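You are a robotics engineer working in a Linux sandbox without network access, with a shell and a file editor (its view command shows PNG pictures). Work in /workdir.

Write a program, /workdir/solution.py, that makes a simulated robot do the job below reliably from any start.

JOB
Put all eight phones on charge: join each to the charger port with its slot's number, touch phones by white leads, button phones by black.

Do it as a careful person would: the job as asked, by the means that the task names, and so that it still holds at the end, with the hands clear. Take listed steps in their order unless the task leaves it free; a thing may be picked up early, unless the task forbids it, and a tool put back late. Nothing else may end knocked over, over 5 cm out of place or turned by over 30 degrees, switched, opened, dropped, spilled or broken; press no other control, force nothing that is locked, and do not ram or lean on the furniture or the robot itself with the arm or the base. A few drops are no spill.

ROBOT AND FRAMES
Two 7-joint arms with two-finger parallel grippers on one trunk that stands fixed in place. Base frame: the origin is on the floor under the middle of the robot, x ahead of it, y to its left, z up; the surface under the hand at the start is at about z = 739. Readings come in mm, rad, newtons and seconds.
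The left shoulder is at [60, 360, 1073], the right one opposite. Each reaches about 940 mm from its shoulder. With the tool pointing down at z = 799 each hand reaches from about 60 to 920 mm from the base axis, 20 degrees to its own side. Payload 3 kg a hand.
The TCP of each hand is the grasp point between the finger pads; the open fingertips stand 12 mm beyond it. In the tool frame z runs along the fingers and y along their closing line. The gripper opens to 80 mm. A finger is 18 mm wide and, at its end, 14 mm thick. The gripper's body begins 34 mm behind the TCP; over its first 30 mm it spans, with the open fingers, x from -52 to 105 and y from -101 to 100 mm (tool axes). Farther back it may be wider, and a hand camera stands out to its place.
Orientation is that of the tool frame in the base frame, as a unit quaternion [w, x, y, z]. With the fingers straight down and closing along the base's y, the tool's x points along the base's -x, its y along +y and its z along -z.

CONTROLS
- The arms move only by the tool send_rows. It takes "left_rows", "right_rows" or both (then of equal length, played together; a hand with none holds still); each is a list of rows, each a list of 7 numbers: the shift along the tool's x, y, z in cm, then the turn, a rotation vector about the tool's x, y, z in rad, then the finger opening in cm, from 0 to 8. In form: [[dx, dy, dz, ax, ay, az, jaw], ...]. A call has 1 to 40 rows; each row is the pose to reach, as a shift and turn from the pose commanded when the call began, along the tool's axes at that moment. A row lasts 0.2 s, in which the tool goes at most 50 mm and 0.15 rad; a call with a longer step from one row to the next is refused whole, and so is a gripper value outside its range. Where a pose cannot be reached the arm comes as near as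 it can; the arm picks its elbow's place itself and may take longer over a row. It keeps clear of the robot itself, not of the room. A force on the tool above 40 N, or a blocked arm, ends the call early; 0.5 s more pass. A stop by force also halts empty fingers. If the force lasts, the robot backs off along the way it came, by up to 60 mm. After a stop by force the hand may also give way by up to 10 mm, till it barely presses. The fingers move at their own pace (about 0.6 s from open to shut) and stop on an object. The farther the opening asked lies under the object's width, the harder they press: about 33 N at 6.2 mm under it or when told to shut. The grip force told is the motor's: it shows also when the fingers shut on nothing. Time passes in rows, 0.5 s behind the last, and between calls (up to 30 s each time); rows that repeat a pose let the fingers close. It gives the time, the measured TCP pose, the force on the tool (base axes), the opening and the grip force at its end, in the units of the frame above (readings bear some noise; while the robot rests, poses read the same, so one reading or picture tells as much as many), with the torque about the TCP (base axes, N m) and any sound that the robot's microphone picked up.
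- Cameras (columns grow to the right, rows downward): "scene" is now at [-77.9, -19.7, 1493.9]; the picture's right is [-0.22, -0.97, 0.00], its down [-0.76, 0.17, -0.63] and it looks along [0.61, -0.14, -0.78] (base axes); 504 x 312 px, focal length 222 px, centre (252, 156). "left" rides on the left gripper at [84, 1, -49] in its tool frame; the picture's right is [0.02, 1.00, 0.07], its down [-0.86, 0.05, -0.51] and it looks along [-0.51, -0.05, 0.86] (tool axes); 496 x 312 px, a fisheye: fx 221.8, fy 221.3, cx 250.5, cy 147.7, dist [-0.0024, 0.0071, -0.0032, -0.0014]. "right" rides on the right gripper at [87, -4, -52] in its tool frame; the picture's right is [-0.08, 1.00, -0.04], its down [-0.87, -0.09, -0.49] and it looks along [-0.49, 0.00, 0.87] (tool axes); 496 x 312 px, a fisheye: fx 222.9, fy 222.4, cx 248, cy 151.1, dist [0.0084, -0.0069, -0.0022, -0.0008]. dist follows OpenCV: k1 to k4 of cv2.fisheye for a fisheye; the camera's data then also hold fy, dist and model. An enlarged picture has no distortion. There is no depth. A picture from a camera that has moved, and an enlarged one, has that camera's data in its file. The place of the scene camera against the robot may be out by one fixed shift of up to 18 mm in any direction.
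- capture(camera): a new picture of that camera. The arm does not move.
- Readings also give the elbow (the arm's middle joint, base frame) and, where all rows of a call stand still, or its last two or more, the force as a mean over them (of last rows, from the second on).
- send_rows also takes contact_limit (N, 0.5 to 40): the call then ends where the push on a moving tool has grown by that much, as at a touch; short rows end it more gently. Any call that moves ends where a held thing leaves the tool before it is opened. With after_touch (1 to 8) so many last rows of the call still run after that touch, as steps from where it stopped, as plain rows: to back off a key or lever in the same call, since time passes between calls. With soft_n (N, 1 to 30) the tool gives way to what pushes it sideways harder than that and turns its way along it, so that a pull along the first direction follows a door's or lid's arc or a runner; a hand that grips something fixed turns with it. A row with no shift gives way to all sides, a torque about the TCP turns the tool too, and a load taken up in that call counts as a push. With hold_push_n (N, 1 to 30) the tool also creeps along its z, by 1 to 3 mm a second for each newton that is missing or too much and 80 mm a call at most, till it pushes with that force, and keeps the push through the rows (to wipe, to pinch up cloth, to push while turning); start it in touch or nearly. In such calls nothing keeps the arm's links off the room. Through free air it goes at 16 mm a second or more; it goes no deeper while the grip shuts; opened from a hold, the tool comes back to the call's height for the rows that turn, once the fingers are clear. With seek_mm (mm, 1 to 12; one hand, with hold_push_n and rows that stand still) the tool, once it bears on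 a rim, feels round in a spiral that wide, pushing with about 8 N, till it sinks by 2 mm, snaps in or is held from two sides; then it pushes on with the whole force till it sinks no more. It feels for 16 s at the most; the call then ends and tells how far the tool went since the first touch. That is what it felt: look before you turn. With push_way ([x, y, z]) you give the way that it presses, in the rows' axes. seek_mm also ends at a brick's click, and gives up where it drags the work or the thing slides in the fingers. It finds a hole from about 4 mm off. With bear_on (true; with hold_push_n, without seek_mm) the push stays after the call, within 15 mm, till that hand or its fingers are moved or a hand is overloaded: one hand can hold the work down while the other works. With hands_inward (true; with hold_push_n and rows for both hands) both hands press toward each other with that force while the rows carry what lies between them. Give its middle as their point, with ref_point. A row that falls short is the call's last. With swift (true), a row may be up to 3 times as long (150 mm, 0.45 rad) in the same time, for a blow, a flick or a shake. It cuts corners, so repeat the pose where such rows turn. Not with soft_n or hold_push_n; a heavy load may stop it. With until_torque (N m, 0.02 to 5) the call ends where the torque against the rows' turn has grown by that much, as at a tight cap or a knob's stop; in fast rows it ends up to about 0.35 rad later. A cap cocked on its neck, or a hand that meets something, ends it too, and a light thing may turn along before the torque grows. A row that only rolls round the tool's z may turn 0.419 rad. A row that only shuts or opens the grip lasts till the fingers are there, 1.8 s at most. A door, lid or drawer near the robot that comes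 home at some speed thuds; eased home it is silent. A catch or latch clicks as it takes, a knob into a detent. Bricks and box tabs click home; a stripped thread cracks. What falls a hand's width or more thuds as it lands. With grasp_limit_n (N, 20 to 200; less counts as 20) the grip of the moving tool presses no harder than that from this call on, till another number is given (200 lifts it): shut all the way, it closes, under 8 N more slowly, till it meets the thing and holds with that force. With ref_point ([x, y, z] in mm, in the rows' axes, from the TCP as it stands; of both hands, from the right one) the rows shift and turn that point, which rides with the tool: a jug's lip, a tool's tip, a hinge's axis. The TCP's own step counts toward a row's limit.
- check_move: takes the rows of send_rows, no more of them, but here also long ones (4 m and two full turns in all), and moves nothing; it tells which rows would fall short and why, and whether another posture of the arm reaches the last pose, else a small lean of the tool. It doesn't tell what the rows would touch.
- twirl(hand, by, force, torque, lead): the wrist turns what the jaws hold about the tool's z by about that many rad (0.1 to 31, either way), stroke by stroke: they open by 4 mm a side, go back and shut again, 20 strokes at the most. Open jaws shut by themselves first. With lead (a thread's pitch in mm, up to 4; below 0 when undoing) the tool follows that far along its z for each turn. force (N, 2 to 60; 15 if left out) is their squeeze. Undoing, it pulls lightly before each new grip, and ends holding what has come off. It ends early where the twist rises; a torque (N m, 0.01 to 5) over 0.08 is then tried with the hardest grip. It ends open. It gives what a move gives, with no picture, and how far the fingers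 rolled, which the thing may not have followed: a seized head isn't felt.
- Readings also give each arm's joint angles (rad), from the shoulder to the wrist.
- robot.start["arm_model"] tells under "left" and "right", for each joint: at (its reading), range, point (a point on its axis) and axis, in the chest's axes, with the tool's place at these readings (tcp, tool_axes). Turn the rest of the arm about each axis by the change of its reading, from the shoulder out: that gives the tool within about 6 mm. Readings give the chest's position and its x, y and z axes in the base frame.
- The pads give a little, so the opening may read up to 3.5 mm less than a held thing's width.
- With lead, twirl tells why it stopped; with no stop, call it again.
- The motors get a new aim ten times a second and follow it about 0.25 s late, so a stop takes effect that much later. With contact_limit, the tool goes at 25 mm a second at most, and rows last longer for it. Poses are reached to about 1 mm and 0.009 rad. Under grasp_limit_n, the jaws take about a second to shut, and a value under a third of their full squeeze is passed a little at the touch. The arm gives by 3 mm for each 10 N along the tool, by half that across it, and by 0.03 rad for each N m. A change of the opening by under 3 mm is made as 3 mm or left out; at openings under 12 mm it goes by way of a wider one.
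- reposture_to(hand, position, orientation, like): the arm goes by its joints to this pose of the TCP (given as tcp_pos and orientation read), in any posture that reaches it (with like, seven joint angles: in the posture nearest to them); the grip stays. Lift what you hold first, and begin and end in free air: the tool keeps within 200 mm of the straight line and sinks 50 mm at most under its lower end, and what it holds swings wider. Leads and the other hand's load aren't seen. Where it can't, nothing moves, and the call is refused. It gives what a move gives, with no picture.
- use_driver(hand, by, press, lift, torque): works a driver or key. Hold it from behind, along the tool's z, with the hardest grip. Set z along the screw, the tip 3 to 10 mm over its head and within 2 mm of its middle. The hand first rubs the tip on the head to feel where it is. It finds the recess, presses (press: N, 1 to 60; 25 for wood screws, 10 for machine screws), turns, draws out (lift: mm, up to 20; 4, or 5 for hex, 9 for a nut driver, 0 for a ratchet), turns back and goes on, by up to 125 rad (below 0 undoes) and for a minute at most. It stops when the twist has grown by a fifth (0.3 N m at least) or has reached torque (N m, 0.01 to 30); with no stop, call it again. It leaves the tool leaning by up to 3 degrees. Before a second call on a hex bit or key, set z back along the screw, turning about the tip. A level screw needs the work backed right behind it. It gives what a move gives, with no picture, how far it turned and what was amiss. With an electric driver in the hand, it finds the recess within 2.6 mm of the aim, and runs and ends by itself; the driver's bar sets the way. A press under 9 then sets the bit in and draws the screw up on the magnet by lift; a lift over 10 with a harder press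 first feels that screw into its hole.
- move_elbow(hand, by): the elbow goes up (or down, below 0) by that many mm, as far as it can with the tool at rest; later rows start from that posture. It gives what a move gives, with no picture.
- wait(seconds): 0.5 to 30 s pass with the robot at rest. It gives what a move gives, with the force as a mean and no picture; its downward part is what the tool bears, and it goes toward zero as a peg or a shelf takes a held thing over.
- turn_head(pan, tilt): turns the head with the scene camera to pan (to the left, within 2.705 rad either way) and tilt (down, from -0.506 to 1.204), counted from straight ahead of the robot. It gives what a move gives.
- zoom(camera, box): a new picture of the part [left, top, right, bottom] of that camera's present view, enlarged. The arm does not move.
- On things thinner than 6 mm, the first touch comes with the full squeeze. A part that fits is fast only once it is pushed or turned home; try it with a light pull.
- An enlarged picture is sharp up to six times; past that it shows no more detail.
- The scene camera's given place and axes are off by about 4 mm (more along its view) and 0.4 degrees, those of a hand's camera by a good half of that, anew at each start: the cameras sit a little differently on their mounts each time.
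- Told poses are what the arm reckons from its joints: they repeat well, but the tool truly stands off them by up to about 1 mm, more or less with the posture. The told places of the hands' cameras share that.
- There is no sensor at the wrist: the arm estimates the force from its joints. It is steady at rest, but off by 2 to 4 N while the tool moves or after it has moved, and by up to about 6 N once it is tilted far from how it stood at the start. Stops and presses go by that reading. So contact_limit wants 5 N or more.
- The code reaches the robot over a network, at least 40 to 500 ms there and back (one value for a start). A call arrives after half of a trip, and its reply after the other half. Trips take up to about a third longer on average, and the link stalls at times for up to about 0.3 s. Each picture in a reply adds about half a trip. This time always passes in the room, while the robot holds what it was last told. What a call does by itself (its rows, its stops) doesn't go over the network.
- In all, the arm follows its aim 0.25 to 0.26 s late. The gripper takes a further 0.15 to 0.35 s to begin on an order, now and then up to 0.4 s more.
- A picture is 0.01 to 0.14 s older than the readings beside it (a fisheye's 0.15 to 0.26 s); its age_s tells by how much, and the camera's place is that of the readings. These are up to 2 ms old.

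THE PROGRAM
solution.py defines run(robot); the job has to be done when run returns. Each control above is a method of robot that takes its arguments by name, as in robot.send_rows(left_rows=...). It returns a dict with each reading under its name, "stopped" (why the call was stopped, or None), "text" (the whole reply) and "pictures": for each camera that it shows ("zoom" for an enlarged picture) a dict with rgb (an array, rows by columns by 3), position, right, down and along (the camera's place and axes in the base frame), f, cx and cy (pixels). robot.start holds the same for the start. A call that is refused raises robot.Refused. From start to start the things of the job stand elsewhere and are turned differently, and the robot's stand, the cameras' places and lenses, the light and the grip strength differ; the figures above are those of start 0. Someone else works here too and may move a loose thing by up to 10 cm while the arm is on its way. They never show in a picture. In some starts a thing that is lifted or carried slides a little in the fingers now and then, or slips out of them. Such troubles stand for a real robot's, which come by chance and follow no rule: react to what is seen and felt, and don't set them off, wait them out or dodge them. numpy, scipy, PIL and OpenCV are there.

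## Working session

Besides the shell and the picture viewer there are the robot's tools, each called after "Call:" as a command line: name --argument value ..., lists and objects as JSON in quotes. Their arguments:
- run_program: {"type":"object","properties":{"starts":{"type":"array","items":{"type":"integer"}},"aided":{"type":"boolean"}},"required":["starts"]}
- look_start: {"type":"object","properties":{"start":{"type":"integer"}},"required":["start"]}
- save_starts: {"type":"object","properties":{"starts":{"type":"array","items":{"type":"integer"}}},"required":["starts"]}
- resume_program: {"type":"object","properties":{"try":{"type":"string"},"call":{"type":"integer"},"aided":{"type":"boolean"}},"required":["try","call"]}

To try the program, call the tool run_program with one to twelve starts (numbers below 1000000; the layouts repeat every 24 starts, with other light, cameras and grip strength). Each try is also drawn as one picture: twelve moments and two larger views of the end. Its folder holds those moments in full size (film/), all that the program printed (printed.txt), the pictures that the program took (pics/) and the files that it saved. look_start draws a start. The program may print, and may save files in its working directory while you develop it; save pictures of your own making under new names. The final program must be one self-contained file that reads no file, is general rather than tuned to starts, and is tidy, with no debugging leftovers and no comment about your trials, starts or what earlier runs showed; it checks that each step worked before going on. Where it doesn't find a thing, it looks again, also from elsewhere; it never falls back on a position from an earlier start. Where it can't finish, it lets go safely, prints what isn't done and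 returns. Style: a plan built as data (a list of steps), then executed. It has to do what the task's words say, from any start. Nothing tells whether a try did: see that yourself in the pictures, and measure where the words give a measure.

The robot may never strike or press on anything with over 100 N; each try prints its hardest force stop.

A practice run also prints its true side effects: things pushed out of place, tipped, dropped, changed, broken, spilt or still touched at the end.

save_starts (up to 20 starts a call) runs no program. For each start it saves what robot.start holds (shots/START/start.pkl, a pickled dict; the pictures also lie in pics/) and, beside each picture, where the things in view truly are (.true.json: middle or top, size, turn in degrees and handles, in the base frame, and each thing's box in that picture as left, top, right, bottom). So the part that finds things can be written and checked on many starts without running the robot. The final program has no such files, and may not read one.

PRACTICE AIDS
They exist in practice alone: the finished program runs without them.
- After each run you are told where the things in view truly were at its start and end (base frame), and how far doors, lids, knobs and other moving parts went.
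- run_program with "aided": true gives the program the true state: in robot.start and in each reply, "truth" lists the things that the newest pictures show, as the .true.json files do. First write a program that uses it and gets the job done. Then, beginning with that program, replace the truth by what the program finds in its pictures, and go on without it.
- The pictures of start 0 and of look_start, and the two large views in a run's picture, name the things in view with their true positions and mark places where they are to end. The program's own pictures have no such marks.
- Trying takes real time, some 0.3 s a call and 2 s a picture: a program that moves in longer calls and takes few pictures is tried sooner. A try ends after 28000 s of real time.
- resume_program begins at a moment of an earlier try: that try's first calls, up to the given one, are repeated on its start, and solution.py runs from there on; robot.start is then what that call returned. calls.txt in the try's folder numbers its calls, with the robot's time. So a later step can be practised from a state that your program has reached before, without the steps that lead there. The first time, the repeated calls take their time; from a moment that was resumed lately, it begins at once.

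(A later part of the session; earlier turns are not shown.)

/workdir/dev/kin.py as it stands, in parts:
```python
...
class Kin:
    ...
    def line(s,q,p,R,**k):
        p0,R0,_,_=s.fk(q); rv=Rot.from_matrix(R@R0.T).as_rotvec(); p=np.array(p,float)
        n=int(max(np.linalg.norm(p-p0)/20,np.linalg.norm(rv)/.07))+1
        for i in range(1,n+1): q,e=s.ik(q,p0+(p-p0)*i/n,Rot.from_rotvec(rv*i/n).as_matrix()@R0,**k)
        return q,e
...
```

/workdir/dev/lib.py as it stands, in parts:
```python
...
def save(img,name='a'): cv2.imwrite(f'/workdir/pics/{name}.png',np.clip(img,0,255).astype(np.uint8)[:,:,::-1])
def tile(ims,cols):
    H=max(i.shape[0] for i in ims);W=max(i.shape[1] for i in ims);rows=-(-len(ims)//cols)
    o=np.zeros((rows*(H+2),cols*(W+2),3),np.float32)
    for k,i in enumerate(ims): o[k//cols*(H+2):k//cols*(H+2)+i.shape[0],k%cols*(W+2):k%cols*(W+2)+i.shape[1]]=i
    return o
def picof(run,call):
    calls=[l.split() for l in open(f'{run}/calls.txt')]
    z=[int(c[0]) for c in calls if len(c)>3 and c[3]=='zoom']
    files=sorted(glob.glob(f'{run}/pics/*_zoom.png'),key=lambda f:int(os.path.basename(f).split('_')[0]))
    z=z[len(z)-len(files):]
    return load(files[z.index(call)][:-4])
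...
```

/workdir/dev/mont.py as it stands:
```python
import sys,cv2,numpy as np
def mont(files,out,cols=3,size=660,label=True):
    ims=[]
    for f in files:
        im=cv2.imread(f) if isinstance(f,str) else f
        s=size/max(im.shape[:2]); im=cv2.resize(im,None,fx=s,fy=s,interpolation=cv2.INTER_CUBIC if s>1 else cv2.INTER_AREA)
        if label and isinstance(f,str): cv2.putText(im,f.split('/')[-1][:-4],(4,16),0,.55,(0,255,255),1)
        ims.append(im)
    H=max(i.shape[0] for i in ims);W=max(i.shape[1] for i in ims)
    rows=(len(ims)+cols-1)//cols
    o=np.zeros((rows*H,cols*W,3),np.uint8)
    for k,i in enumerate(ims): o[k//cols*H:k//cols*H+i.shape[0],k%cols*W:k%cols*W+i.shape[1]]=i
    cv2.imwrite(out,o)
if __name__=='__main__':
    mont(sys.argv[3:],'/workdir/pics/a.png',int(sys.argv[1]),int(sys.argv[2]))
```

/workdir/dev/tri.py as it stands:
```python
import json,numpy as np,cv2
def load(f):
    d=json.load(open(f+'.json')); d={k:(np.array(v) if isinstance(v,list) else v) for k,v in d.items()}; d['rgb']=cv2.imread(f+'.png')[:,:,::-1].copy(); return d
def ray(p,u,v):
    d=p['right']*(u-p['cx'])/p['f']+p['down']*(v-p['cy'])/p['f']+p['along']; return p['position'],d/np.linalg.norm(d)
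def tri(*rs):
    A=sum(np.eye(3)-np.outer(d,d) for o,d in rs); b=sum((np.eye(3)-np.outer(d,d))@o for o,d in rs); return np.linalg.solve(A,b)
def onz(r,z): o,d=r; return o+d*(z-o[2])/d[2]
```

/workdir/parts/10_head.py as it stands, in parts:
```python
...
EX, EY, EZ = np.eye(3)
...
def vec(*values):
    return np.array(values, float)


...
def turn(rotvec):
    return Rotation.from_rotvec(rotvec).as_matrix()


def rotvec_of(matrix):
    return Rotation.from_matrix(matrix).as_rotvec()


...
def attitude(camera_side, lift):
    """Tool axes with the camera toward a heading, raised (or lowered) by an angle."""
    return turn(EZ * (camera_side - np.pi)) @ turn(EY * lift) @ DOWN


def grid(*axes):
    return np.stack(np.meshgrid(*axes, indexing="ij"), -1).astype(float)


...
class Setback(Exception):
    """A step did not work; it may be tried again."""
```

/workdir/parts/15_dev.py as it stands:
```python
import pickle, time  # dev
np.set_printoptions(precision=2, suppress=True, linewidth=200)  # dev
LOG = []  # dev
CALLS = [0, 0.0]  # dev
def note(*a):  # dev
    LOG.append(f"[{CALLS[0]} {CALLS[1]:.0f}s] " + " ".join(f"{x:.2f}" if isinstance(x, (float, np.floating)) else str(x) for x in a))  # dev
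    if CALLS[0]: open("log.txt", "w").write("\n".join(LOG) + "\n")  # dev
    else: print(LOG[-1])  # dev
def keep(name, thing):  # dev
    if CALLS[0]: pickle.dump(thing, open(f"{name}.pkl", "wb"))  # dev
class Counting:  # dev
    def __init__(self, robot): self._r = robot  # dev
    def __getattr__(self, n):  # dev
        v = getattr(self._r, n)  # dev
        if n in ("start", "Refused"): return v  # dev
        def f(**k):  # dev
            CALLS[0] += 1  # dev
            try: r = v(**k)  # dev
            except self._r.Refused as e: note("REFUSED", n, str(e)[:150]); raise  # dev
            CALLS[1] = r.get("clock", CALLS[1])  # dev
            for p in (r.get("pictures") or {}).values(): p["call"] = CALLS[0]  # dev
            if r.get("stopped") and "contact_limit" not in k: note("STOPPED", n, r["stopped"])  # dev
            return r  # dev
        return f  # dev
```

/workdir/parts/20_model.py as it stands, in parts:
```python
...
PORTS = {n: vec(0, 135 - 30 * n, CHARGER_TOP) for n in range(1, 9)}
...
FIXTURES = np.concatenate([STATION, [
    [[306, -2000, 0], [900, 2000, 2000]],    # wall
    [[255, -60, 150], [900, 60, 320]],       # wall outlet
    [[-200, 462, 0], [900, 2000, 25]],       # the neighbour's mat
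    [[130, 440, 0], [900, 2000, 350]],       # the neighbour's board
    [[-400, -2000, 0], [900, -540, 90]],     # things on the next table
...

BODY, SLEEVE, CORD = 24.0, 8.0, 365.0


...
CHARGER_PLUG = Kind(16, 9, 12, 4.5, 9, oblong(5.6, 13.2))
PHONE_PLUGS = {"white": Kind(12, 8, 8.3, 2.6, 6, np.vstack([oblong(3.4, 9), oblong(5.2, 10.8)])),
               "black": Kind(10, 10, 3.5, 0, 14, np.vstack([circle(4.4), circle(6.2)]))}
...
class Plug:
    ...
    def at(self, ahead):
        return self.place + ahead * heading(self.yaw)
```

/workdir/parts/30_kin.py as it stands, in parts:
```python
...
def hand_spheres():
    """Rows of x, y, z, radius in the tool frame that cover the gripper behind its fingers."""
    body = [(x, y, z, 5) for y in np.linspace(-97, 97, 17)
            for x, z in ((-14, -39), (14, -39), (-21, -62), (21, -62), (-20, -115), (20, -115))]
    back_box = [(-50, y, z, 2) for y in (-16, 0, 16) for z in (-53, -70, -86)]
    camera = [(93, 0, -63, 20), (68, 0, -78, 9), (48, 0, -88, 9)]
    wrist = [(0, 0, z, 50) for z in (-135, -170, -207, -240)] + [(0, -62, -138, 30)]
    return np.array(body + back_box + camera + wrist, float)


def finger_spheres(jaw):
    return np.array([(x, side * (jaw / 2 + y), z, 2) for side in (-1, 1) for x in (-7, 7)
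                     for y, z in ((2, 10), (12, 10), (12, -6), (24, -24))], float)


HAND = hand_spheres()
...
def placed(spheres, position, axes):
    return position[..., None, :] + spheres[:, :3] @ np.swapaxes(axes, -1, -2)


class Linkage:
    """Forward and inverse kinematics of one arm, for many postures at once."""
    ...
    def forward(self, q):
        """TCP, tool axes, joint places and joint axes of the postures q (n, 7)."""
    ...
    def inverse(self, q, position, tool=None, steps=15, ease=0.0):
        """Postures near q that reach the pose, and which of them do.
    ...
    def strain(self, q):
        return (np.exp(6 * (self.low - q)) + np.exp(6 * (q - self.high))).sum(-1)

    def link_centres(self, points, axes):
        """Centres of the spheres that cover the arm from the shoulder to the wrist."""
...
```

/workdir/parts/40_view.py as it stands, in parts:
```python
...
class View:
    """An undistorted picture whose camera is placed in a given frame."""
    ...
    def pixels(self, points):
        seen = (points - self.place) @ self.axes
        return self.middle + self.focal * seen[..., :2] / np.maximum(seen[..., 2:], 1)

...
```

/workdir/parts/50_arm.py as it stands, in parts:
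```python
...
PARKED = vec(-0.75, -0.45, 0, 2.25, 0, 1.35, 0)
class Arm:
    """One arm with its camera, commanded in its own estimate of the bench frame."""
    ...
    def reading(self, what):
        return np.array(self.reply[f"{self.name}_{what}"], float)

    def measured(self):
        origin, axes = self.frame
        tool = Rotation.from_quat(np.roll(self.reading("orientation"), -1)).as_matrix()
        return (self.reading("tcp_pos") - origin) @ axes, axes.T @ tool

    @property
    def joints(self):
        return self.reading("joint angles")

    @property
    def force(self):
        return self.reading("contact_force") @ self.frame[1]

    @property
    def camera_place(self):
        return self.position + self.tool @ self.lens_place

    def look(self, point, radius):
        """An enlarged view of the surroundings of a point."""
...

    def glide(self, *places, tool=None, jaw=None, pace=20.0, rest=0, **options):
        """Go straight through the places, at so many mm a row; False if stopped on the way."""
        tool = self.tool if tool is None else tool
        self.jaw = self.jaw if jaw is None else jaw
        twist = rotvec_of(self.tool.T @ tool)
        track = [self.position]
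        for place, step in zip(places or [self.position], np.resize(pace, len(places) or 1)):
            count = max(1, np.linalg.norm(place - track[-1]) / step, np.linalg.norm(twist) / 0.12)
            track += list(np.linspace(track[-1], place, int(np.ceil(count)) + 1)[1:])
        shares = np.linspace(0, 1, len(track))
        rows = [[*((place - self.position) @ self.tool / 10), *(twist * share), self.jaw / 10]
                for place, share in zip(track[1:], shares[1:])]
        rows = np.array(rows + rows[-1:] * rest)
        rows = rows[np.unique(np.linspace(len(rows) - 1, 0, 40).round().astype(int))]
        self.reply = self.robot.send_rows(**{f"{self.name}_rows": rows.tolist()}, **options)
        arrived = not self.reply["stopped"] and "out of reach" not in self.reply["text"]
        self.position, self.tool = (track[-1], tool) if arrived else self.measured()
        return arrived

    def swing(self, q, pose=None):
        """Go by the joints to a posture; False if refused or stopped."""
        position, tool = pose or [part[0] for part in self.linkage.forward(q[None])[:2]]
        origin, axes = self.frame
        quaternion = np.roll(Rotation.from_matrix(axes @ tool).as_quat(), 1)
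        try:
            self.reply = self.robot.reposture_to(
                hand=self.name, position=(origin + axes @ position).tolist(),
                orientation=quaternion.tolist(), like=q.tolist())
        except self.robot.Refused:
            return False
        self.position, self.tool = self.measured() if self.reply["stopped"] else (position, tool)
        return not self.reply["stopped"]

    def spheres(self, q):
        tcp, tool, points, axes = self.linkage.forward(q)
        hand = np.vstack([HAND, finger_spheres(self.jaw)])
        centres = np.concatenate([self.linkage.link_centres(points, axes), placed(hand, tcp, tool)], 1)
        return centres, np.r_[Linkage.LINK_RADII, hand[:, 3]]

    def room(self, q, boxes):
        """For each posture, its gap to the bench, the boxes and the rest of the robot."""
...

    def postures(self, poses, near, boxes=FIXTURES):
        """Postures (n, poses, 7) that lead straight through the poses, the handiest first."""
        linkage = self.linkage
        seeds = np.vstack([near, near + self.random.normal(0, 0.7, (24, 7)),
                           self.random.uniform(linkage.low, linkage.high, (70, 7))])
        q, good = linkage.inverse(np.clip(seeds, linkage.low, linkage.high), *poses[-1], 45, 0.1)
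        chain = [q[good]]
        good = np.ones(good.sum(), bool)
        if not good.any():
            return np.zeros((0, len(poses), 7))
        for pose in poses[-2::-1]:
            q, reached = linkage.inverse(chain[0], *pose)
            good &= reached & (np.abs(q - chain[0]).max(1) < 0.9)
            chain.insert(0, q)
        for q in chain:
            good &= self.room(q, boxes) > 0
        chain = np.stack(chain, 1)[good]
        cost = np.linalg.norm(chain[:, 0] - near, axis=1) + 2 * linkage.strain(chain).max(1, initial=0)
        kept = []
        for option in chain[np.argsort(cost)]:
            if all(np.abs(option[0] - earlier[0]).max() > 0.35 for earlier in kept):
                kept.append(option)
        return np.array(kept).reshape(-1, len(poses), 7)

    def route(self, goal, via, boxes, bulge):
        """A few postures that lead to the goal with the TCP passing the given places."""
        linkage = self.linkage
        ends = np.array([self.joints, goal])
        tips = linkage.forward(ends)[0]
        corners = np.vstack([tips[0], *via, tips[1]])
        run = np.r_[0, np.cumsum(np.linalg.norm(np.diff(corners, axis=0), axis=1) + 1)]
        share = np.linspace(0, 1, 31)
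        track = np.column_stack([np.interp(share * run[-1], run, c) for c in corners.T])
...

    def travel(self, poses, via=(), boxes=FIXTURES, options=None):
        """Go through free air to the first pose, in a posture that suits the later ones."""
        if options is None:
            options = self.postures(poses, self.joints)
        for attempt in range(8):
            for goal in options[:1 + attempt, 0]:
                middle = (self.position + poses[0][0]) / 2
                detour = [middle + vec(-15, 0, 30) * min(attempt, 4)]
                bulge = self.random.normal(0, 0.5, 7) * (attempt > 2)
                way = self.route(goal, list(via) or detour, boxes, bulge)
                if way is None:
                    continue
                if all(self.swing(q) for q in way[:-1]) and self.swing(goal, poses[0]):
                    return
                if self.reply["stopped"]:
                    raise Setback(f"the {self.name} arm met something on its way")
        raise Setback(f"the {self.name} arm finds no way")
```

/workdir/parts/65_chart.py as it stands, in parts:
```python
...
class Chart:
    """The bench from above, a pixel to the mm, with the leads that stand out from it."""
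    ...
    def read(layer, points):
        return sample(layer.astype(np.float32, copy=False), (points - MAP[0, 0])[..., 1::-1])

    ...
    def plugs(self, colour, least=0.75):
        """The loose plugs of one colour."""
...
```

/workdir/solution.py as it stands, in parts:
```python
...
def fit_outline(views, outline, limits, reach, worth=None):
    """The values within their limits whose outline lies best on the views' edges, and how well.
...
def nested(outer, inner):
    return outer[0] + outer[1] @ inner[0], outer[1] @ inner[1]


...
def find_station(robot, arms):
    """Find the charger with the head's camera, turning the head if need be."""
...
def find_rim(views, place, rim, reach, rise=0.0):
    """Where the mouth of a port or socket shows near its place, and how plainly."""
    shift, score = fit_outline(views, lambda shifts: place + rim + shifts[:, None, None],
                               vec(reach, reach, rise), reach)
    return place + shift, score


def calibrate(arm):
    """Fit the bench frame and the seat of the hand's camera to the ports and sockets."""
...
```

```bash
cd /workdir && python3 - <<'EOF'
s=open('parts/50_arm.py').read()
a=s.index("    def glide("); b=s.index("    def swing(")
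s=s[:a]+'''    def follow(self, poses, pace=20.0, jaw=None, rest=0, **options):
        """Go straight from pose to pose, at so many mm a row; False if stopped on the way."""
        self.jaw = self.jaw if jaw is None else jaw
        track = in_steps([(self.position, self.tool), *poses], pace, 0.11)[1:]
        track += track[-1:] * rest
        for first in range(0, len(track), 40):
            part = track[first:first + 40]
            rows = [[*((place - self.position) @ self.tool / 10), *rotvec_of(self.tool.T @ tool),
                     self.jaw / 10] for place, tool in part]
            self.reply = self.robot.send_rows(**{f"{self.name}_rows": np.array(rows).tolist()}, **options)
            if self.reply["stopped"] or "out of reach" in self.reply["text"]:
                if not self.reply["stopped"]: note("SHORT", self.reply["text"][:200], self.joints)  # dev
                self.position, self.tool = self.measured()
                return False
            self.position, self.tool = part[-1]
        return True

    def glide(self, *places, **options):
        return self.follow([(place, self.tool) for place in places or [self.position]], **options)

'''+s[b:]
s=s.replace('''    @property
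    def force(self):''','''    @property
    def opening(self):
        return float(self.reading("grip_width"))

    @property
    def force(self):''')
s=s.replace("hand = np.vstack([HAND, finger_spheres(self.jaw)])\n        centres = np.concatenate([self.linkage.link_centres(points, axes), placed(hand, tcp, tool)], 1)\n        return centres, np.r_[Linkage.LINK_RADII, hand[:, 3]]","centres = np.concatenate([self.linkage.link_centres(points, axes), placed(HAND, tcp, tool)], 1)\n        return centres, np.r_[Linkage.LINK_RADII, HAND[:, 3]]")
a=s.index("    def postures("); b=s.index("    def route(")
s=s[:a]+'''    def postures(self, poses, boxes=FIXTURES):
        """Postures at the first pose from which rows lead on through the rest, with their costs."""
        linkage, track = self.linkage, in_steps(poses, 40, 0.25)
        seeds = np.vstack([self.joints, self.joints + self.random.normal(0, 0.7, (24, 7)),
                           self.random.uniform(linkage.low, linkage.high, (70, 7))])
        starts = []
        for anchor in {0, len(track) - 1}:
            q, good = linkage.inverse(seeds.clip(linkage.low, linkage.high), *track[anchor], 45, 0.1)
            for pose in track[:anchor][::-1]:
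                q, good = linkage.inverse(q[good], *pose, 6) if good.any() else (q, good)
            starts.append(q[good])
        first = q = np.vstack(starts)
        cost = np.zeros(len(q))
        for pose in track:
            if len(q):
                moved, good = linkage.inverse(q, *pose, 6)
                good &= (np.abs(moved - q).max(1) < 0.7) & (self.room(moved, boxes) > 0)
                first, q, cost = first[good], moved[good], np.maximum(cost, linkage.strain(moved))[good]
        cost = 6 * cost + np.linalg.norm(first - self.joints, axis=1)
        kept = []
        for index in np.argsort(cost):
            if all(np.abs(first[index] - earlier).max() > 0.35 for _, earlier in kept):
                kept.append((cost[index], first[index]))
        return kept

'''+s[b:]
a=s.index("    def travel(")
s=s[:a]+'''    def travel(self, poses, boxes=FIXTURES, options=None):
        """Go through free air to the first pose, in a posture that suits the later ones."""
        options = options or self.postures(poses, boxes)
        for attempt in range(8):
            for _, goal in options[:1 + attempt // 2]:
                height = max(self.position[2], poses[0][0][2]) + 30 * min(attempt, 4)
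                via = [vec(*place[:2], height) for place in (self.position, poses[0][0])]
                bulge = self.random.normal(0, 0.5, 7) * (attempt > 2)
                way = self.route(goal, via if attempt else [], boxes, bulge)
                if way is None:
                    continue
                if all(self.swing(q) for q in way[:-1]) and self.swing(goal, poses[0]):
                    return
                if self.reply["stopped"]:
                    raise Setback(f"the {self.name} arm met something on its way")
        raise Setback(f"the {self.name} arm finds no way")

    def park(self):
        if np.abs(self.joints - PARKED).max() > 0.2:
            pose = [part[0] for part in self.linkage.forward(PARKED[None])[:2]]
            self.travel([pose], WITH_CORDS, [(0, PARKED)])


'''
open('parts/50_arm.py','w').write(s)

s=open('parts/30_kin.py').read()
a=s.index("def finger_spheres"); b=s.index("HAND = ")
s=s[:a]+s[b:]
s=s.replace("that cover the gripper behind its fingers","that cover the gripper, opened for a plug")
s=s.replace('''    return np.array(body + back_box + camera + wrist, float)''','''    fingers = [(x, side * y, z, 2) for side in (-1, 1) for x in (-7, 7)
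               for y, z in ((10, 10), (23, 10), (23, -6), (35, -24))]
    return np.array(fingers + body + back_box + camera + wrist, float)''')
open('parts/30_kin.py','w').write(s)

s=open('parts/10_head.py').read()
s=s.replace('''def grid(''','''def in_steps(poses, shift, twist):
    """The poses with others between them, at most that many mm and rad apart."""
    track = [poses[0]]
    for (start, was), (end, tool) in zip(poses, poses[1:]):
        change = rotvec_of(was.T @ tool)
        count = int(np.ceil(max(1, np.linalg.norm(end - start) / shift, np.linalg.norm(change) / twist)))
        track += [(start + (end - start) * share, was @ turn(change * share))
                  for share in np.arange(1, count + 1) / count]
    return track


def wrapped(angle):
    return (angle + np.pi) % (2 * np.pi) - np.pi


def grid(''')
open('parts/10_head.py','w').write(s)
s=open('parts/20_model.py').read()
s=s.replace('''
BODY, SLEEVE''','''WITH_CORDS = np.concatenate([FIXTURES, [[[-40, -130, 0], [60, 130, 130]], [[30, -160, 0], [190, 160, 230]]]])

BODY, SLEEVE''')
open('parts/20_model.py','w').write(s)
EOF
cat > parts/70_handle.py <<'EOF'
# ---------------------------------------------------------------- handling a plug

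LEAN = np.radians(50)   # of the fingers over a lying plug; a quarter turn less stands it upright
GRIP_BACK = 20.0
UPRIGHT = np.column_stack([-EZ, -EY, -EX])


def finger_drop(tool):
    """How far the fingers reach under the TCP."""
    return 12 * abs(tool[2, 2]) + 9 * abs(tool[2, 0])


def plug_edges(kind, length):
    """The edges of a plug's pin and of that much of its body, as seen on its broad side."""
    half, top, pin_half, pin_top = kind.width / 2, kind.thick / 2 - 1, kind.pin_width / 2, kind.pin_thick / 2 - 0.5
    cuts = np.linspace(-1, -length, 4)
    edges = [[(a, half, top), (b, half, top)] for a, b in zip(cuts, cuts[1:])]
    edges += [[(0, 0, top), (0, half - 1, top)],
              [(1, pin_half, pin_top), (kind.pin - 2, pin_half, pin_top)],
              [(kind.pin, 0, 0), (kind.pin, pin_half * 0.6, 0)]]
    return np.concatenate([edges, np.array(edges) * (1, -1, 1)])


def fit_plug(view, kind, pose, limits, length):
    """The plug's pose near a given one, and how well it shows; limits in mm and rad along its axes."""
    edges = plug_edges(kind, length)

    def outline(values):
        moved = edges @ np.swapaxes(turn(values[:, 3:]), 1, 2)[:, None] + values[:, None, None, :3]
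        return pose[0] + moved @ pose[1].T

    values, score = fit_outline([view], outline, limits, limits[:2].max())
    return nested(pose, (values[:3], turn(values[3:]))), score


def grasp_pose(plug):
    tool = attitude(plug.yaw, LEAN)
    return vec(*plug.at(-GRIP_BACK)[:2], finger_drop(tool)), tool


def raised(pose, height):
    return pose[0] + height * EZ, pose[1]


def touch_bench(arm, pose):
    """Bring the open fingers down to the pose till they rest on the bench."""
    if not arm.follow([raised(pose, 20), raised(pose, 5)], pace=10):
        raise Setback("the fingers met something above the bench")
    arm.follow([raised(pose, -6)], pace=1.0, contact_limit=6)
    height = arm.measured()[0][2]
    note("touch", height - pose[0][2], arm.force, arm.reply["stopped"])  # dev
    return height - pose[0][2]


def pick(arm, plug):
    """From above the plug, take it; returns its pose in the tool frame."""
    view = arm.look(plug.at(-8), 32)
    pose, score = fit_plug(view, plug.kind, (plug.place, turn(EZ * plug.yaw)), vec(5, 5, 0, 0, 0, 0.15), BODY - 1)
    note("pregrasp", view.picture["call"], score, (pose[0] - plug.place) @ pose[1], np.degrees(wrapped(rotvec_of(pose[1])[2] - plug.yaw)))  # dev
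    keep(f"fit{view.picture['call']}", (view, plug.kind.width, pose))  # dev
    if score < 0.35:
        raise Setback("the plug is not where it was")
    plug.place, plug.yaw = pose[0], rotvec_of(pose[1])[2]
    grasp = grasp_pose(plug)
    floor = touch_bench(arm, grasp)
    arm.follow([raised(grasp, floor + 0.8)])
    arm.glide(jaw=0, rest=2)
    note("closed", arm.opening, arm.reading("finger_force"), arm.force)  # dev
    if abs(arm.opening - plug.kind.width + 1) > 1.5:
        raise Setback("the fingers did not get the plug alone")
    return (plug.place - grasp[0] - 0.8 * EZ) @ grasp[1], grasp[1].T @ pose[1]


def measure_held(arm, kind, held):
    """Look how the plug sits in the fingers now."""
    hand = arm.measured()
    expected = nested(hand, held)
    view = arm.look(expected[0], 22)
    pose, score = fit_plug(view, kind, expected, vec(5, 2, 4, 0, 0, 0.03), 10)
    note("held", view.picture["call"], score, (pose[0] - expected[0]) @ expected[1], np.degrees(rotvec_of(expected[1].T @ pose[1])), arm.opening)  # dev
    keep(f"fit{view.picture['call']}", (view, kind.width, pose))  # dev
    return (pose[0] - hand[0]) @ hand[1], hand[1].T @ pose[1]


def poised(mouth, kind, held, depth=0.0):
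    """The tool's pose that has the plug upright with its tip that deep in the mouth."""
    tool = UPRIGHT @ held[1].T
    return mouth + (kind.pin - depth) * EZ - tool @ held[0], tool


def carry_poses(plug, places):
    """Poses along the places over which the plug turns from lying to upright."""
    shares = np.linspace(0, 1, len(places))
    return [(place, attitude(plug.yaw + share * wrapped(np.pi - plug.yaw), LEAN - share * np.pi / 2))
            for place, share in zip(places, shares)]


def survey(arm, side):
    arm.other.park()
    arm.travel([(vec(100, side * 230, 390), attitude(side * np.pi / 2, 0.17))], WITH_CORDS)
    tiles = [(50, 200, 340), (-75, 90, 165), (-75, 340, 165), (180, 340, 165), (200, 120, 165)]
    chart = Chart([arm.look(vec(x, side * y, 0), radius) for x, y, radius in tiles])
    cv2.imwrite(f"chart{CALLS[0]:04d}.png", chart.image[::-1, ::-1, ::-1].astype(np.uint8))  # dev
    return chart


EOF
cat > dev/t_one.py <<'EOF'
def push_test(arm,mouth,kind,held):
    f0=arm.force; prof=[]
    for d in np.arange(-0.5,kind.pin+12,1.0):
        arm.follow([poised(mouth,kind,held,d)],pace=1)
        tip=nested(arm.measured(),held); tip=tip[0]+tip[1][:,0]*kind.pin
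        f=arm.force-f0; snap='heard' in arm.reply['text']
        prof.append(f"{mouth[2]-tip[2]:.1f}:{f[2]:.0f}"+('*' if snap else ''))
        if snap: note([l for l in arm.reply['text'].split('\n') if 'heard' in l])
        if f[2]>28: break
    note('profile',*prof,'lateral',f[:2],(tip-mouth)[:2])
def do(arms,plug,mouth,side,port):
    kind=plug.kind
    g=grasp_pose(plug); nominal=((plug.place-g[0])@g[1],g[1].T@turn(EZ*plug.yaw))
    end=poised(mouth,kind,nominal)
    if port: ready=end[0]+vec(-45,0,12); places=[g[0]+60*EZ,vec(-90,(g[0][1]+ready[1])/2,85),ready+vec(-20,0,15)]
    else: ready=end[0]+vec(0,0,45); places=[g[0]+80*EZ,(g[0]+ready)/2*(1,1,0)+EZ*ready[2],ready+vec(-20,0,0)]
    carry=carry_poses(plug,places)+[(ready,end[1])]
    poses=[raised(g,120),g,*carry,end]
    opts={a:a.postures(poses) for a in arms}
    note('options',{a.name:[round(c,1) for c,_ in o[:3]] for a,o in opts.items()})
    arm=min(arms,key=lambda a:opts[a][0][0] if opts[a] else 99)
    arm.other.park(); arm.travel(poses,WITH_CORDS,opts[arm])
    arm.follow([raised(g,30)],jaw=kind.width+9)
    held=pick(arm,plug)
    arm.follow(carry[:1]); measure_held(arm,kind,held)
    arm.follow(carry[1:]); note('joints',arm.name,arm.joints)
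    seen=measure_held(arm,kind,held)
    d=(seen[0]-held[0])@held[1]; held=(held[0]+held[1]@(d*(1,1,0)),held[1])
    v=arm.look(mouth,20); m,sc=find_rim([v],mouth,kind.rim,4); note('mouth',v.picture['call'],m-mouth,sc)
    if not port: mouth=m
    else: mouth=vec(mouth[0],m[1],mouth[2])
    arm.follow([poised(mouth,kind,held,-3)],pace=10)
    push_test(arm,mouth,kind,held)
    arm.look(mouth+10*EZ,30)
    arm.glide(arm.measured()[0]); arm.glide(jaw=kind.width+6,rest=2)
    arm.glide(arm.position+vec(-40,0,10),arm.position+vec(-70,0,60),arm.position+vec(-70,0,150))
    return arm
def run(robot):
    robot=Counting(robot)
    arms=L,R=Arm(robot,'left'),Arm(robot,'right'); L.other,R.other=R,L
    for a in arms: a.swing(PARKED); a.glide(jaw=20)
    find_station(robot,arms)
    for a in (R,L): a.other.park(); calibrate(a)
    for n,side in ((5,1),(7,-1)):
        near=L if side>0 else R
        ch=survey(near,side); P=[p for p in ch.plugs('black',.8) if p.place[1]*side>0 and p.place[0]<150]
        c=min([p for p in P if p.kind is CHARGER_PLUG],key=lambda p:p.place[0]+abs(p.place[1]))
        ph=[p for p in P if p.kind is not CHARGER_PLUG]
        other=max(ph,key=lambda p:np.linalg.norm(p.place-c.place-vec(42,0,0)))
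        do(arms,c,PORTS[n],side,True)
        ch=survey(near,side); ph=[p for p in ch.plugs('black',.8) if p.place[1]*side>-20 and p.place[0]<150 and p.kind is not CHARGER_PLUG]
        p=max(ph,key=lambda p:np.linalg.norm(p.place-other.place)); note('phone plug',p.place,np.degrees(p.yaw))
        do(arms,p,near.sockets[n],side,False)
    survey(R,-1);R.park()
EOF
sed -i 's/if CALLS\[0\]: pickle.dump(thing, open(f"{name}.pkl", "wb"))  # dev/if CALLS[0]: pickle.dump([{k: v for k, v in t.__dict__.items() if k != "blurred"} if isinstance(t, View) else t for t in thing] if isinstance(thing, tuple) else thing, open(f"{name}.pkl", "wb"))  # dev/' parts/15_dev.py
cat parts/*.py dev/t_one.py > solution.py; python3 -c "import solution"
```

```text
(no output)
```

Call:
run_program --starts '[1,3,9]'

```text
start 1: the program crashed; ended at 55 s after 46 calls; force stops 0; side effects: none; picture: runs/013_start1/film.png
truly, at the start (base frame, mm): charging lead middle [444.0, 23.0, 751.0]; charger plug middle [474.0, -92.0, 752.0], turned -158.0 degrees; phone plug middle [513.0, -51.0, 752.0], turned -161.0 degrees; charging lead middle [627.0, 1.0, 750.0]; phone plug middle [700.0, -80.0, 752.0], turned -149.0 degrees; charging lead middle [526.0, -615.0, 750.0]; charger plug middle [498.0, -508.0, 752.0], turned 4.0 degrees; phone plug middle [540.0, -506.0, 752.0], turned 4.0 degrees; charging lead middle [678.0, -606.0, 750.0]; charger plug middle [644.0, -501.0, 752.0], turned 7.0 degrees; phone plug middle [686.0, -497.0, 752.0], turned 7.0 degrees; charging lead middle [324.0, -30.0, 750.0]; charger plug middle [293.0, -136.0, 752.0], turned 175.0 degrees; phone plug middle [335.0, -142.0, 753.0], turned 175.0 degrees; charging lead middle [416.0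, 43.0, 751.0]; charger plug middle [387.0, -63.0, 752.0], turned 172.0 degrees
truly, at the end (base frame, mm): charging lead middle [444.0, 23.0, 751.0]; charger plug middle [474.0, -92.0, 752.0], turned -158.0 degrees; phone plug middle [513.0, -51.0, 752.0], turned -161.0 degrees; charging lead middle [627.0, 1.0, 750.0]; charger plug middle [665.0, -103.0, 752.0], turned -149.0 degrees; phone plug middle [700.0, -80.0, 752.0], turned -149.0 degrees; charging lead middle [526.0, -615.0, 750.0]; charger plug middle [498.0, -508.0, 752.0], turned 4.0 degrees; phone plug middle [540.0, -506.0, 752.0], turned 4.0 degrees; charging lead middle [678.0, -606.0, 750.0]; charger plug middle [644.0, -501.0, 752.0], turned 7.0 degrees; phone plug middle [686.0, -497.0, 752.0], turned 7.0 degrees; charging lead middle [324.0, -30.0, 750.0]; charger plug middle [293.0, -136.0, 752.0], turned 175.0 degrees; phone plug middle [335.0, -142.0, 753.0], turned 175.0 degrees; charging lead middle [416.0, 43.0, 751.0]
Traceback (most recent call last):
  File "solution.py", line 906, in run
    do(arms,c,PORTS[n],side,True)
    ~~^^^^^^^^^^^^^^^^^^^^^^^^^^^
  File "solution.py", line 878, in do
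    arm.other.park(); arm.travel(poses,WITH_CORDS,opts[arm])
                      ~~~~~~~~~~^^^^^^^^^^^^^^^^^^^^^^^^^^^^
  File "solution.py", line 571, in travel
    raise Setback(f"the {self.name} arm finds no way")
<run_path>.Setback: the left arm finds no way

start 3: the program crashed; ended at 239 s after 170 calls; force stops 0; side effects: none; picture: runs/013_start3/film.png
truly, at the start (base frame, mm): charging lead middle [568.0, 219.0, 740.0]; charger plug middle [548.0, 110.0, 742.0], turned -179.0 degrees; phone plug middle [590.0, 112.0, 742.0], turned -179.0 degrees; charging lead middle [700.0, 258.0, 740.0]; charger plug middle [633.0, 169.0, 742.0], turned 154.0 degrees; phone plug middle [672.0, 152.0, 742.0], turned 154.0 degrees; charging lead middle [560.0, -445.0, 740.0]; charger plug middle [533.0, -343.0, 742.0], turned 2.0 degrees; phone plug middle [569.0, -333.0, 742.0], turned 0.0 degrees; charging lead middle [755.0, -395.0, 740.0]; charger plug middle [708.0, -295.0, 742.0], turned 14.0 degrees; phone plug middle [749.0, -286.0, 742.0], turned 14.0 degrees; charging lead middle [405.0, 166.0, 740.0]; charger plug middle [399.0, 56.0, 742.0], turned -172.0 degrees; phone plug middle [441.0, 59.0, 742.0], turned -172.0 degrees; charging lead middle [508.0, 285.0, 740.0]
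truly, at the end (base frame, mm): charging lead middle [566.0, 219.0, 740.0]; charger plug middle [547.0, 111.0, 742.0], turned -174.0 degrees; phone plug middle [590.0, 112.0, 742.0], turned -179.0 degrees; charging lead middle [700.0, 258.0, 740.0]; charger plug middle [633.0, 169.0, 742.0], turned 154.0 degrees; phone plug middle [672.0, 152.0, 742.0], turned 154.0 degrees; charging lead middle [560.0, -445.0, 740.0]; charger plug middle [533.0, -343.0, 742.0], turned 2.0 degrees; phone plug middle [569.0, -333.0, 742.0], turned 0.0 degrees; charging lead middle [755.0, -395.0, 740.0]; charger plug middle [708.0, -295.0, 742.0], turned 14.0 degrees; phone plug middle [749.0, -286.0, 742.0], turned 14.0 degrees; charging lead middle [545.0, -30.0, 803.0]; charger plug middle [504.0, -92.0, 779.0], turned 87.0 degrees; phone plug middle [447.0, -44.0, 751.0], turned 87.0 degrees; charging lead middle [630.0, 131.0, 756.0]
Traceback (most recent call last):
  File "solution.py", line 906, in run
    do(arms,c,PORTS[n],side,True)
    ~~^^^^^^^^^^^^^^^^^^^^^^^^^^^
  File "solution.py", line 878, in do
    arm.other.park(); arm.travel(poses,WITH_CORDS,opts[arm])
                      ~~~~~~~~~~^^^^^^^^^^^^^^^^^^^^^^^^^^^^
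  File "solution.py", line 571, in travel
    raise Setback(f"the {self.name} arm finds no way")
<run_path>.Setback: the left arm finds no way

start 9: the program crashed; ended at 152 s after 103 calls; force stops 0; side effects: none; picture: runs/013_start9/film.png
truly, at the start (base frame, mm): charging lead middle [513.0, 236.0, 747.0]; charger plug middle [500.0, 126.0, 749.0], turned -176.0 degrees; phone plug middle [542.0, 130.0, 748.0], turned -176.0 degrees; charging lead middle [661.0, 292.0, 747.0]; charger plug middle [632.0, 185.0, 749.0], turned 176.0 degrees; phone plug middle [674.0, 183.0, 748.0], turned 176.0 degrees; charging lead middle [537.0, -406.0, 747.0]; charger plug middle [535.0, -295.0, 749.0], turned -10.0 degrees; phone plug middle [576.0, -304.0, 748.0], turned -10.0 degrees; charging lead middle [780.0, -397.0, 747.0]; charger plug middle [722.0, -307.0, 749.0], turned 29.0 degrees; phone plug middle [759.0, -287.0, 748.0], turned 29.0 degrees; charging lead middle [331.0, 132.0, 747.0]; charger plug middle [322.0, 21.0, 749.0], turned -174.0 degrees; phone plug middle [364.0, 23.0, 749.0], turned -174.0 degrees; charging lead middle [382.0, 196.0, 747.0]
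truly, at the end (base frame, mm): charging lead middle [513.0, 236.0, 747.0]; charger plug middle [500.0, 126.0, 749.0], turned -176.0 degrees; phone plug middle [542.0, 130.0, 748.0], turned -176.0 degrees; charging lead middle [661.0, 292.0, 747.0]; charger plug middle [632.0, 185.0, 749.0], turned 176.0 degrees; phone plug middle [674.0, 183.0, 748.0], turned 176.0 degrees; charging lead middle [537.0, -406.0, 747.0]; charger plug middle [535.0, -295.0, 749.0], turned -10.0 degrees; phone plug middle [576.0, -304.0, 748.0], turned -10.0 degrees; charging lead middle [780.0, -397.0, 747.0]; charger plug middle [722.0, -307.0, 749.0], turned 29.0 degrees; phone plug middle [759.0, -287.0, 748.0], turned 29.0 degrees; charging lead middle [481.0, 11.0, 801.0]; charger plug middle [484.0, -94.0, 786.0], turned 96.0 degrees; phone plug middle [375.0, -3.0, 750.0], turned -136.0 degrees; charging lead middle [382.0, 196.0, 747.0]
Traceback (most recent call last):
  File "solution.py", line 909, in run
    do(arms,p,near.sockets[n],side,False)
    ~~^^^^^^^^^^^^^^^^^^^^^^^^^^^^^^^^^^^
  File "solution.py", line 878, in do
    arm.other.park(); arm.travel(poses,WITH_CORDS,opts[arm])
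                      ~~~~~~~~~~^^^^^^^^^^^^^^^^^^^^^^^^^^^^
  File "solution.py", line 571, in travel
    raise Setback(f"the {self.name} arm finds no way")
<run_path>.Setback: the left arm finds no way
```

```bash
cd /workdir && for s in 1 3 9; do grep -v calibrated runs/013_start$s/log.txt | cut -c1-260; echo; done; python3 dev/mont.py 2 900 runs/013_start3/chart*.png runs/013_start9/chart*.png $(ls runs/013_start3/film/* | tail -1)
```

```text
[46 54s] options {'left': [], 'right': []}

[49 70s] options {'left': [np.float64(3.7), np.float64(3.9), np.float64(4.2)], 'right': [np.float64(3.1), np.float64(3.9), np.float64(5.3)]}
[57 90s] pregrasp 57 0.53 [-0.87  1.19  0.  ] 1.62
[59 94s] touch -0.10 [ 0.39 -1.48  3.7 ] stopped in row 8 (right hand): the force on the tool changed by as much as was asked; the commanded pose now lies on the row's line, as far along as the tool got
[61 97s] closed 15.20 27.5 [ 0.21 -1.79  1.8 ]
[63 98s] held 63 0.51 [ 0.15 -0.24 -2.41] [ 0.    0.   -1.72] 15.20
[64 104s] joints right [-1.02 -1.12  2.14  2.4   2.06  0.18 -0.49]
[65 104s] held 65 0.45 [-0.08 -0.14  0.26] [ 0.   -0.    0.72] 15.20
[66 104s] mouth 66 [0.63 0.62 0.  ] 0.72
[82 122s] ['heard: snap']
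[88 128s] profile -0.2:-0 0.4:-0 0.9:2 1.2:3 1.8:4 2.0:6 2.5:8 3.3:10 3.6:12 3.6:12 4.3:15 5.0:16 5.0:18 5.1:20 8.2:15* 9.3:16 9.3:19 9.4:21 9.4:23 9.3:26 9.4:28 lateral [-3.44  3.69] [1.07 0.11]
[102 145s] phone plug [ 11.95 248.97   5.  ] -86.00
[102 145s] options {'left': [np.float64(3.5), np.float64(3.7), np.float64(3.8)], 'right': []}
[106 157s] pregrasp 106 0.43 [0.53 0.13 0.  ] 0.22
[108 161s] touch 2.56 [0.49 0.23 2.5 ] stopped in row 7 (left hand): the force on the tool changed by as much as was asked; the commanded pose now lies on the row's line, as far along as the tool got
[110 164s] closed 8.70 27.9 [0.7  0.05 0.2 ]
[112 166s] held 112 0.43 [-0.11  0.45 -2.13] [ 0.    0.   -1.72] 8.70
[113 172s] joints left [ 1.42  0.44 -0.96  2.28 -0.67 -0.02  1.23]
[114 172s] held 114 0.51 [ 0.03  0.08 -3.48] [0.   0.   1.53] 8.70
[115 172s] mouth 115 [ 1.7  -0.11  0.  ] 0.74
[139 198s] profile -0.5:3 -0.5:6 -0.5:9 -0.5:10 -0.5:12 -0.3:14 -0.3:16 -0.2:19 -0.2:20 -0.0:22 0.2:21 1.5:23 1.8:24 2.7:24 5.3:23 5.3:24 5.4:26 6.6:27 7.4:27 8.4:27 9.1:27 10.0:27 10.5:28 lateral [-6.05  2.11] [ 1.43 -1.18]
[156 220s] options {'left': [np.float64(3.1), np.float64(3.5), np.float64(3.7)], 'right': [np.float64(8.1), np.float64(8.3), np.float64(11.1)]}
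[161 234s] REFUSED reposture_to it found no way there; nothing moved
[163 236s] REFUSED reposture_to it found no way there; nothing moved
[164 236s] REFUSED reposture_to it found no way there; nothing moved
[165 236s] REFUSED reposture_to it found no way there; nothing moved
[166 236s] REFUSED reposture_to it found no way there; nothing moved
[167 236s] REFUSED reposture_to it found no way there; nothing moved
[168 236s] REFUSED reposture_to it found no way there; nothing moved
[169 236s] REFUSED reposture_to it found no way there; nothing moved
[170 236s] REFUSED reposture_to it found no way there; nothing moved

[50 69s] options {'left': [np.float64(4.5), np.float64(4.6), np.float64(4.7)], 'right': [np.float64(3.2), np.float64(4.5), np.float64(7.6)]}
[57 90s] pregrasp 57 0.58 [0.25 0.21 0.  ] 0.95
[59 94s] touch 0.68 [-4.14 -0.21  1.4 ] stopped in row 7 (right hand): the force on the tool changed by as much as was asked; the commanded pose now lies on the row's line, as far along as the tool got
[61 97s] closed 15.10 30.7 [-2.97  0.48 -0.2 ]
[63 99s] held 63 0.52 [-0.23  0.35 -1.53] [0.   0.   0.14] 15.10
[64 104s] joints right [-0.92 -1.13  2.06  2.49  2.32  0.31 -0.85]
[65 104s] held 65 0.44 [-0.46 -0.   -3.71] [ 0.   -0.   -1.22] 15.10
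[66 104s] mouth 66 [ 4.   -0.48  0.  ] 0.54
[82 123s] ['heard: snap']
[87 129s] profile -0.9:-0 -0.6:2 -0.0:3 0.9:3 1.1:5 1.7:8 1.9:8 2.3:10 3.1:12 3.2:14 3.9:14 4.0:17 4.0:19 6.5:16 8.3:15* 8.3:18 8.4:20 8.4:23 8.4:25 8.4:28 lateral [-7.74  1.03] [ 0.33 -0.03]
[103 149s] phone plug [-107.45   78.92    5.  ] -142.00
[103 149s] options {'left': [], 'right': []}
```

View /workdir/pics/a.png

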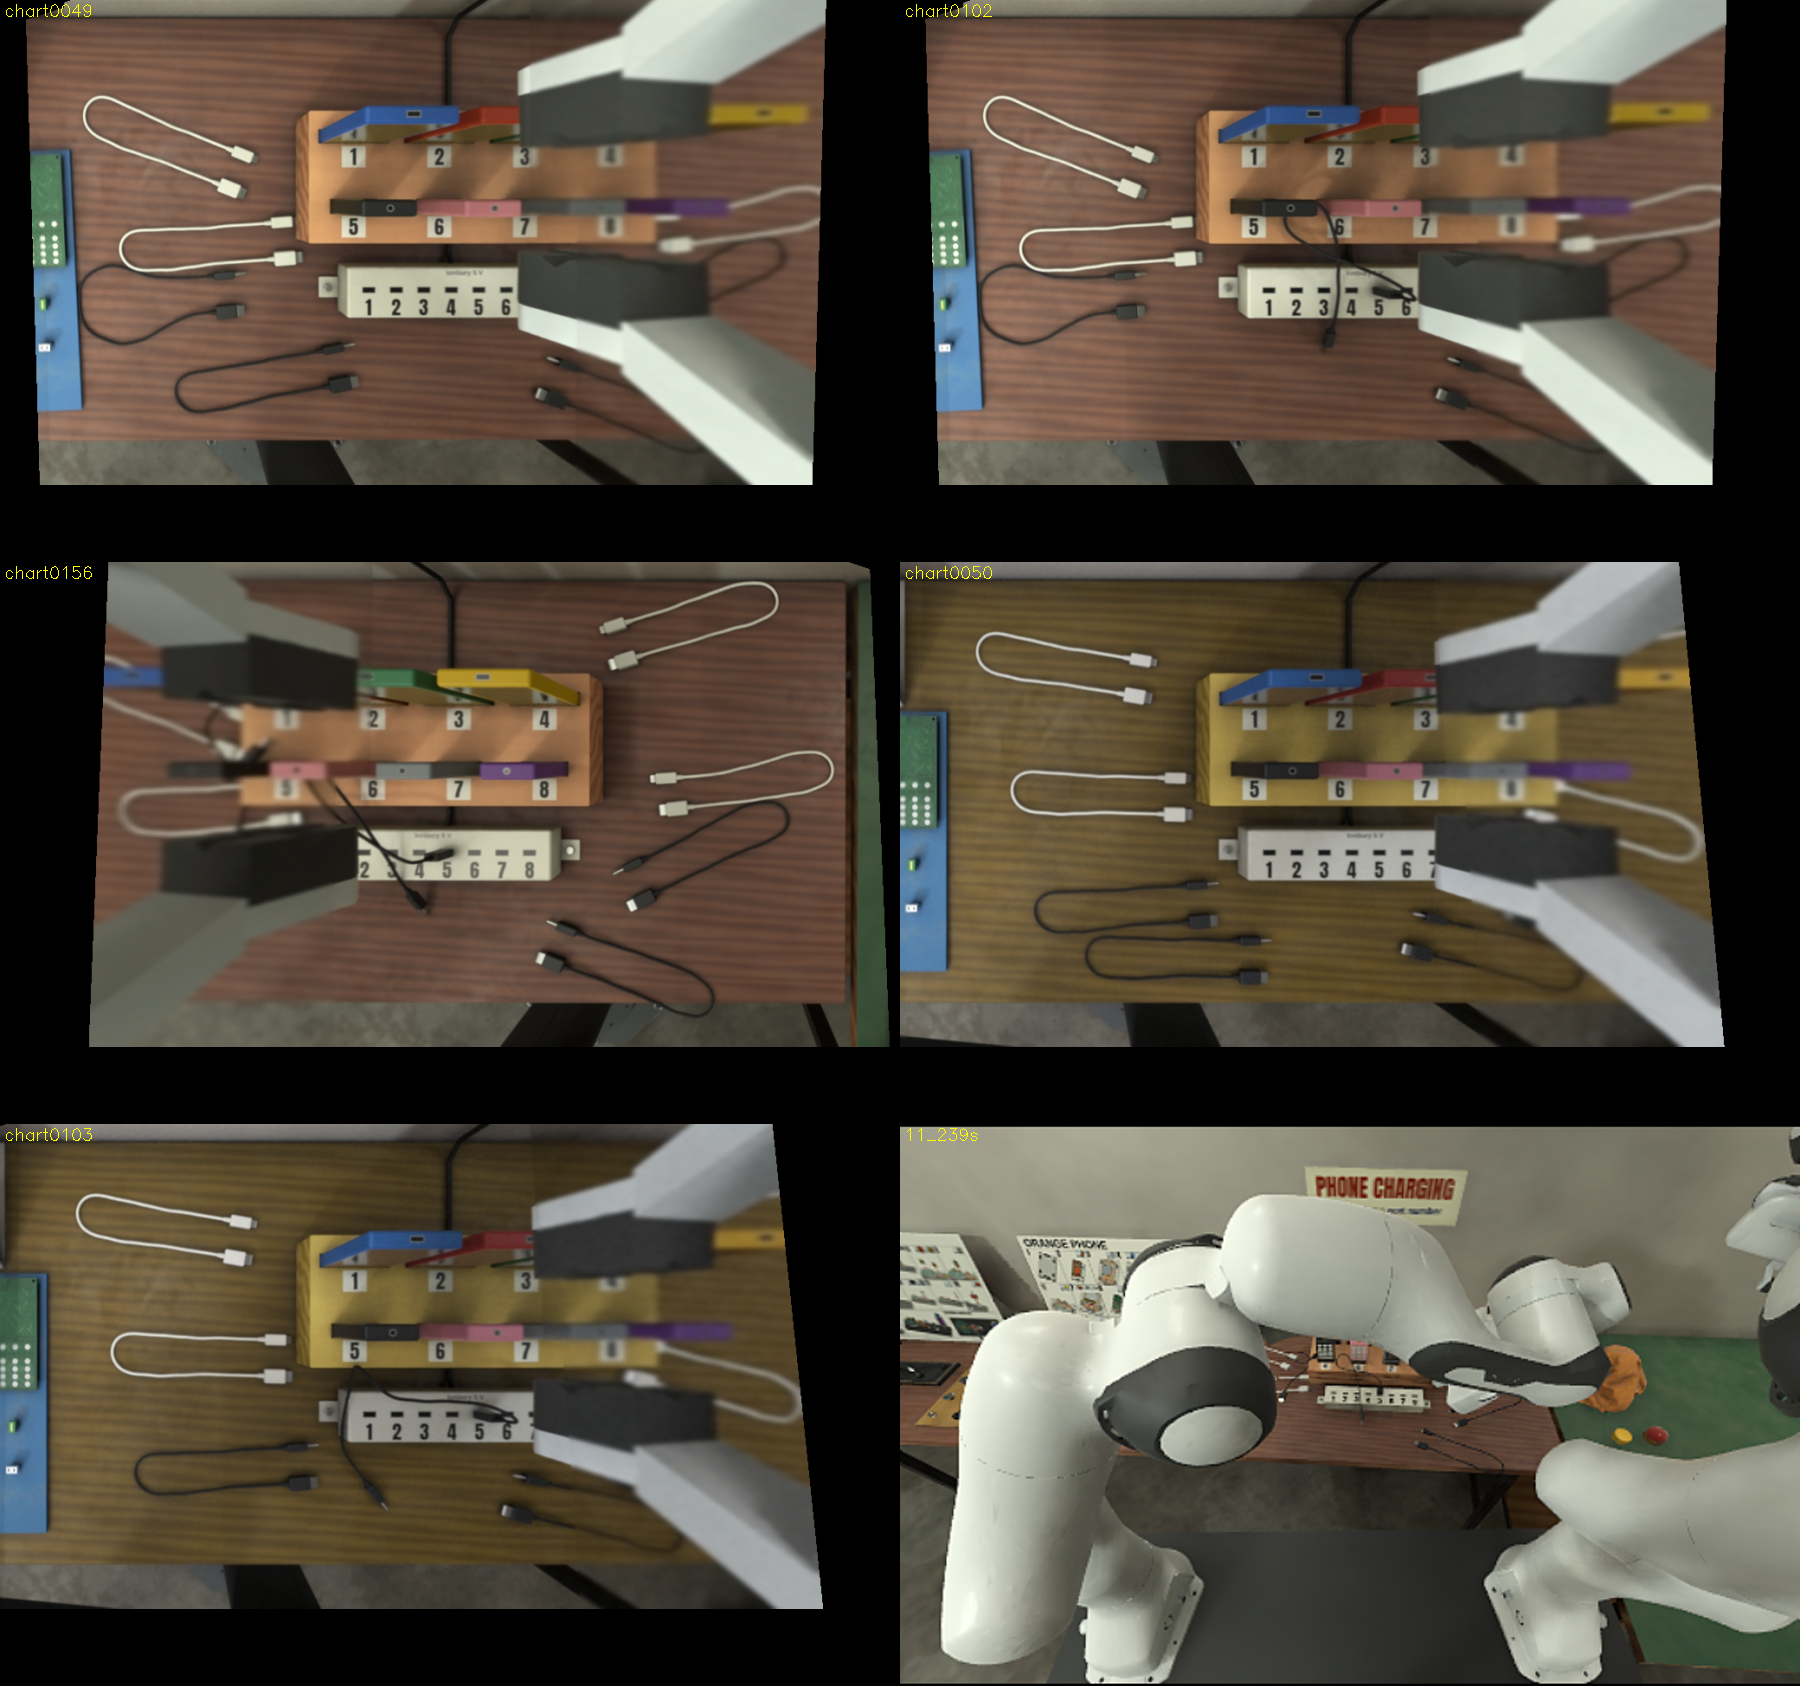

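```bash
cd /workdir && cat >> dev/lib.py <<'EOF'
KINDS={16:CHARGER_PLUG,12:PHONE_PLUGS['white'],10:PHONE_PLUGS['black']}
def asview(d):
    v=View.__new__(View); v.__dict__.update(d); v.blurred={}; return v
def overlay(v,edges,s=1,col=(0,255,0)):
    im=cv2.resize(np.ascontiguousarray(v.picture['rgb']),None,fx=s,fy=s,interpolation=cv2.INTER_CUBIC)
    for a,b in (v.pixels(edges)+.5)*s-.5: cv2.line(im,tuple(int(x*16) for x in a),tuple(int(x*16) for x in b),col,1,cv2.LINE_AA,4)
    return im
def fits(run):
    for f in sorted(glob.glob(run+'/fit*.pkl'),key=lambda f:int(f.split('fit')[-1][:-4])):
        d,w,pose=pickle.load(open(f,'rb'))[:3]; yield asview(d),KINDS[w],pose
EOF
cat > /tmp/t.py <<'EOF'
exec(open('/workdir/dev/lib.py').read())
ims=[overlay(v,pose[0]+plug_edges(k,20)@pose[1].T) for v,k,pose in fits('runs/013_start3')]
ims+=[picof('runs/013_start3',c)['rgb'] for c in (66,89,115,140)]+[picof('runs/013_start9',c)['rgb'] for c in (65,66)]
save(tile(ims,4))
EOF
python3 /tmp/t.py
```

```text
(no output)
```

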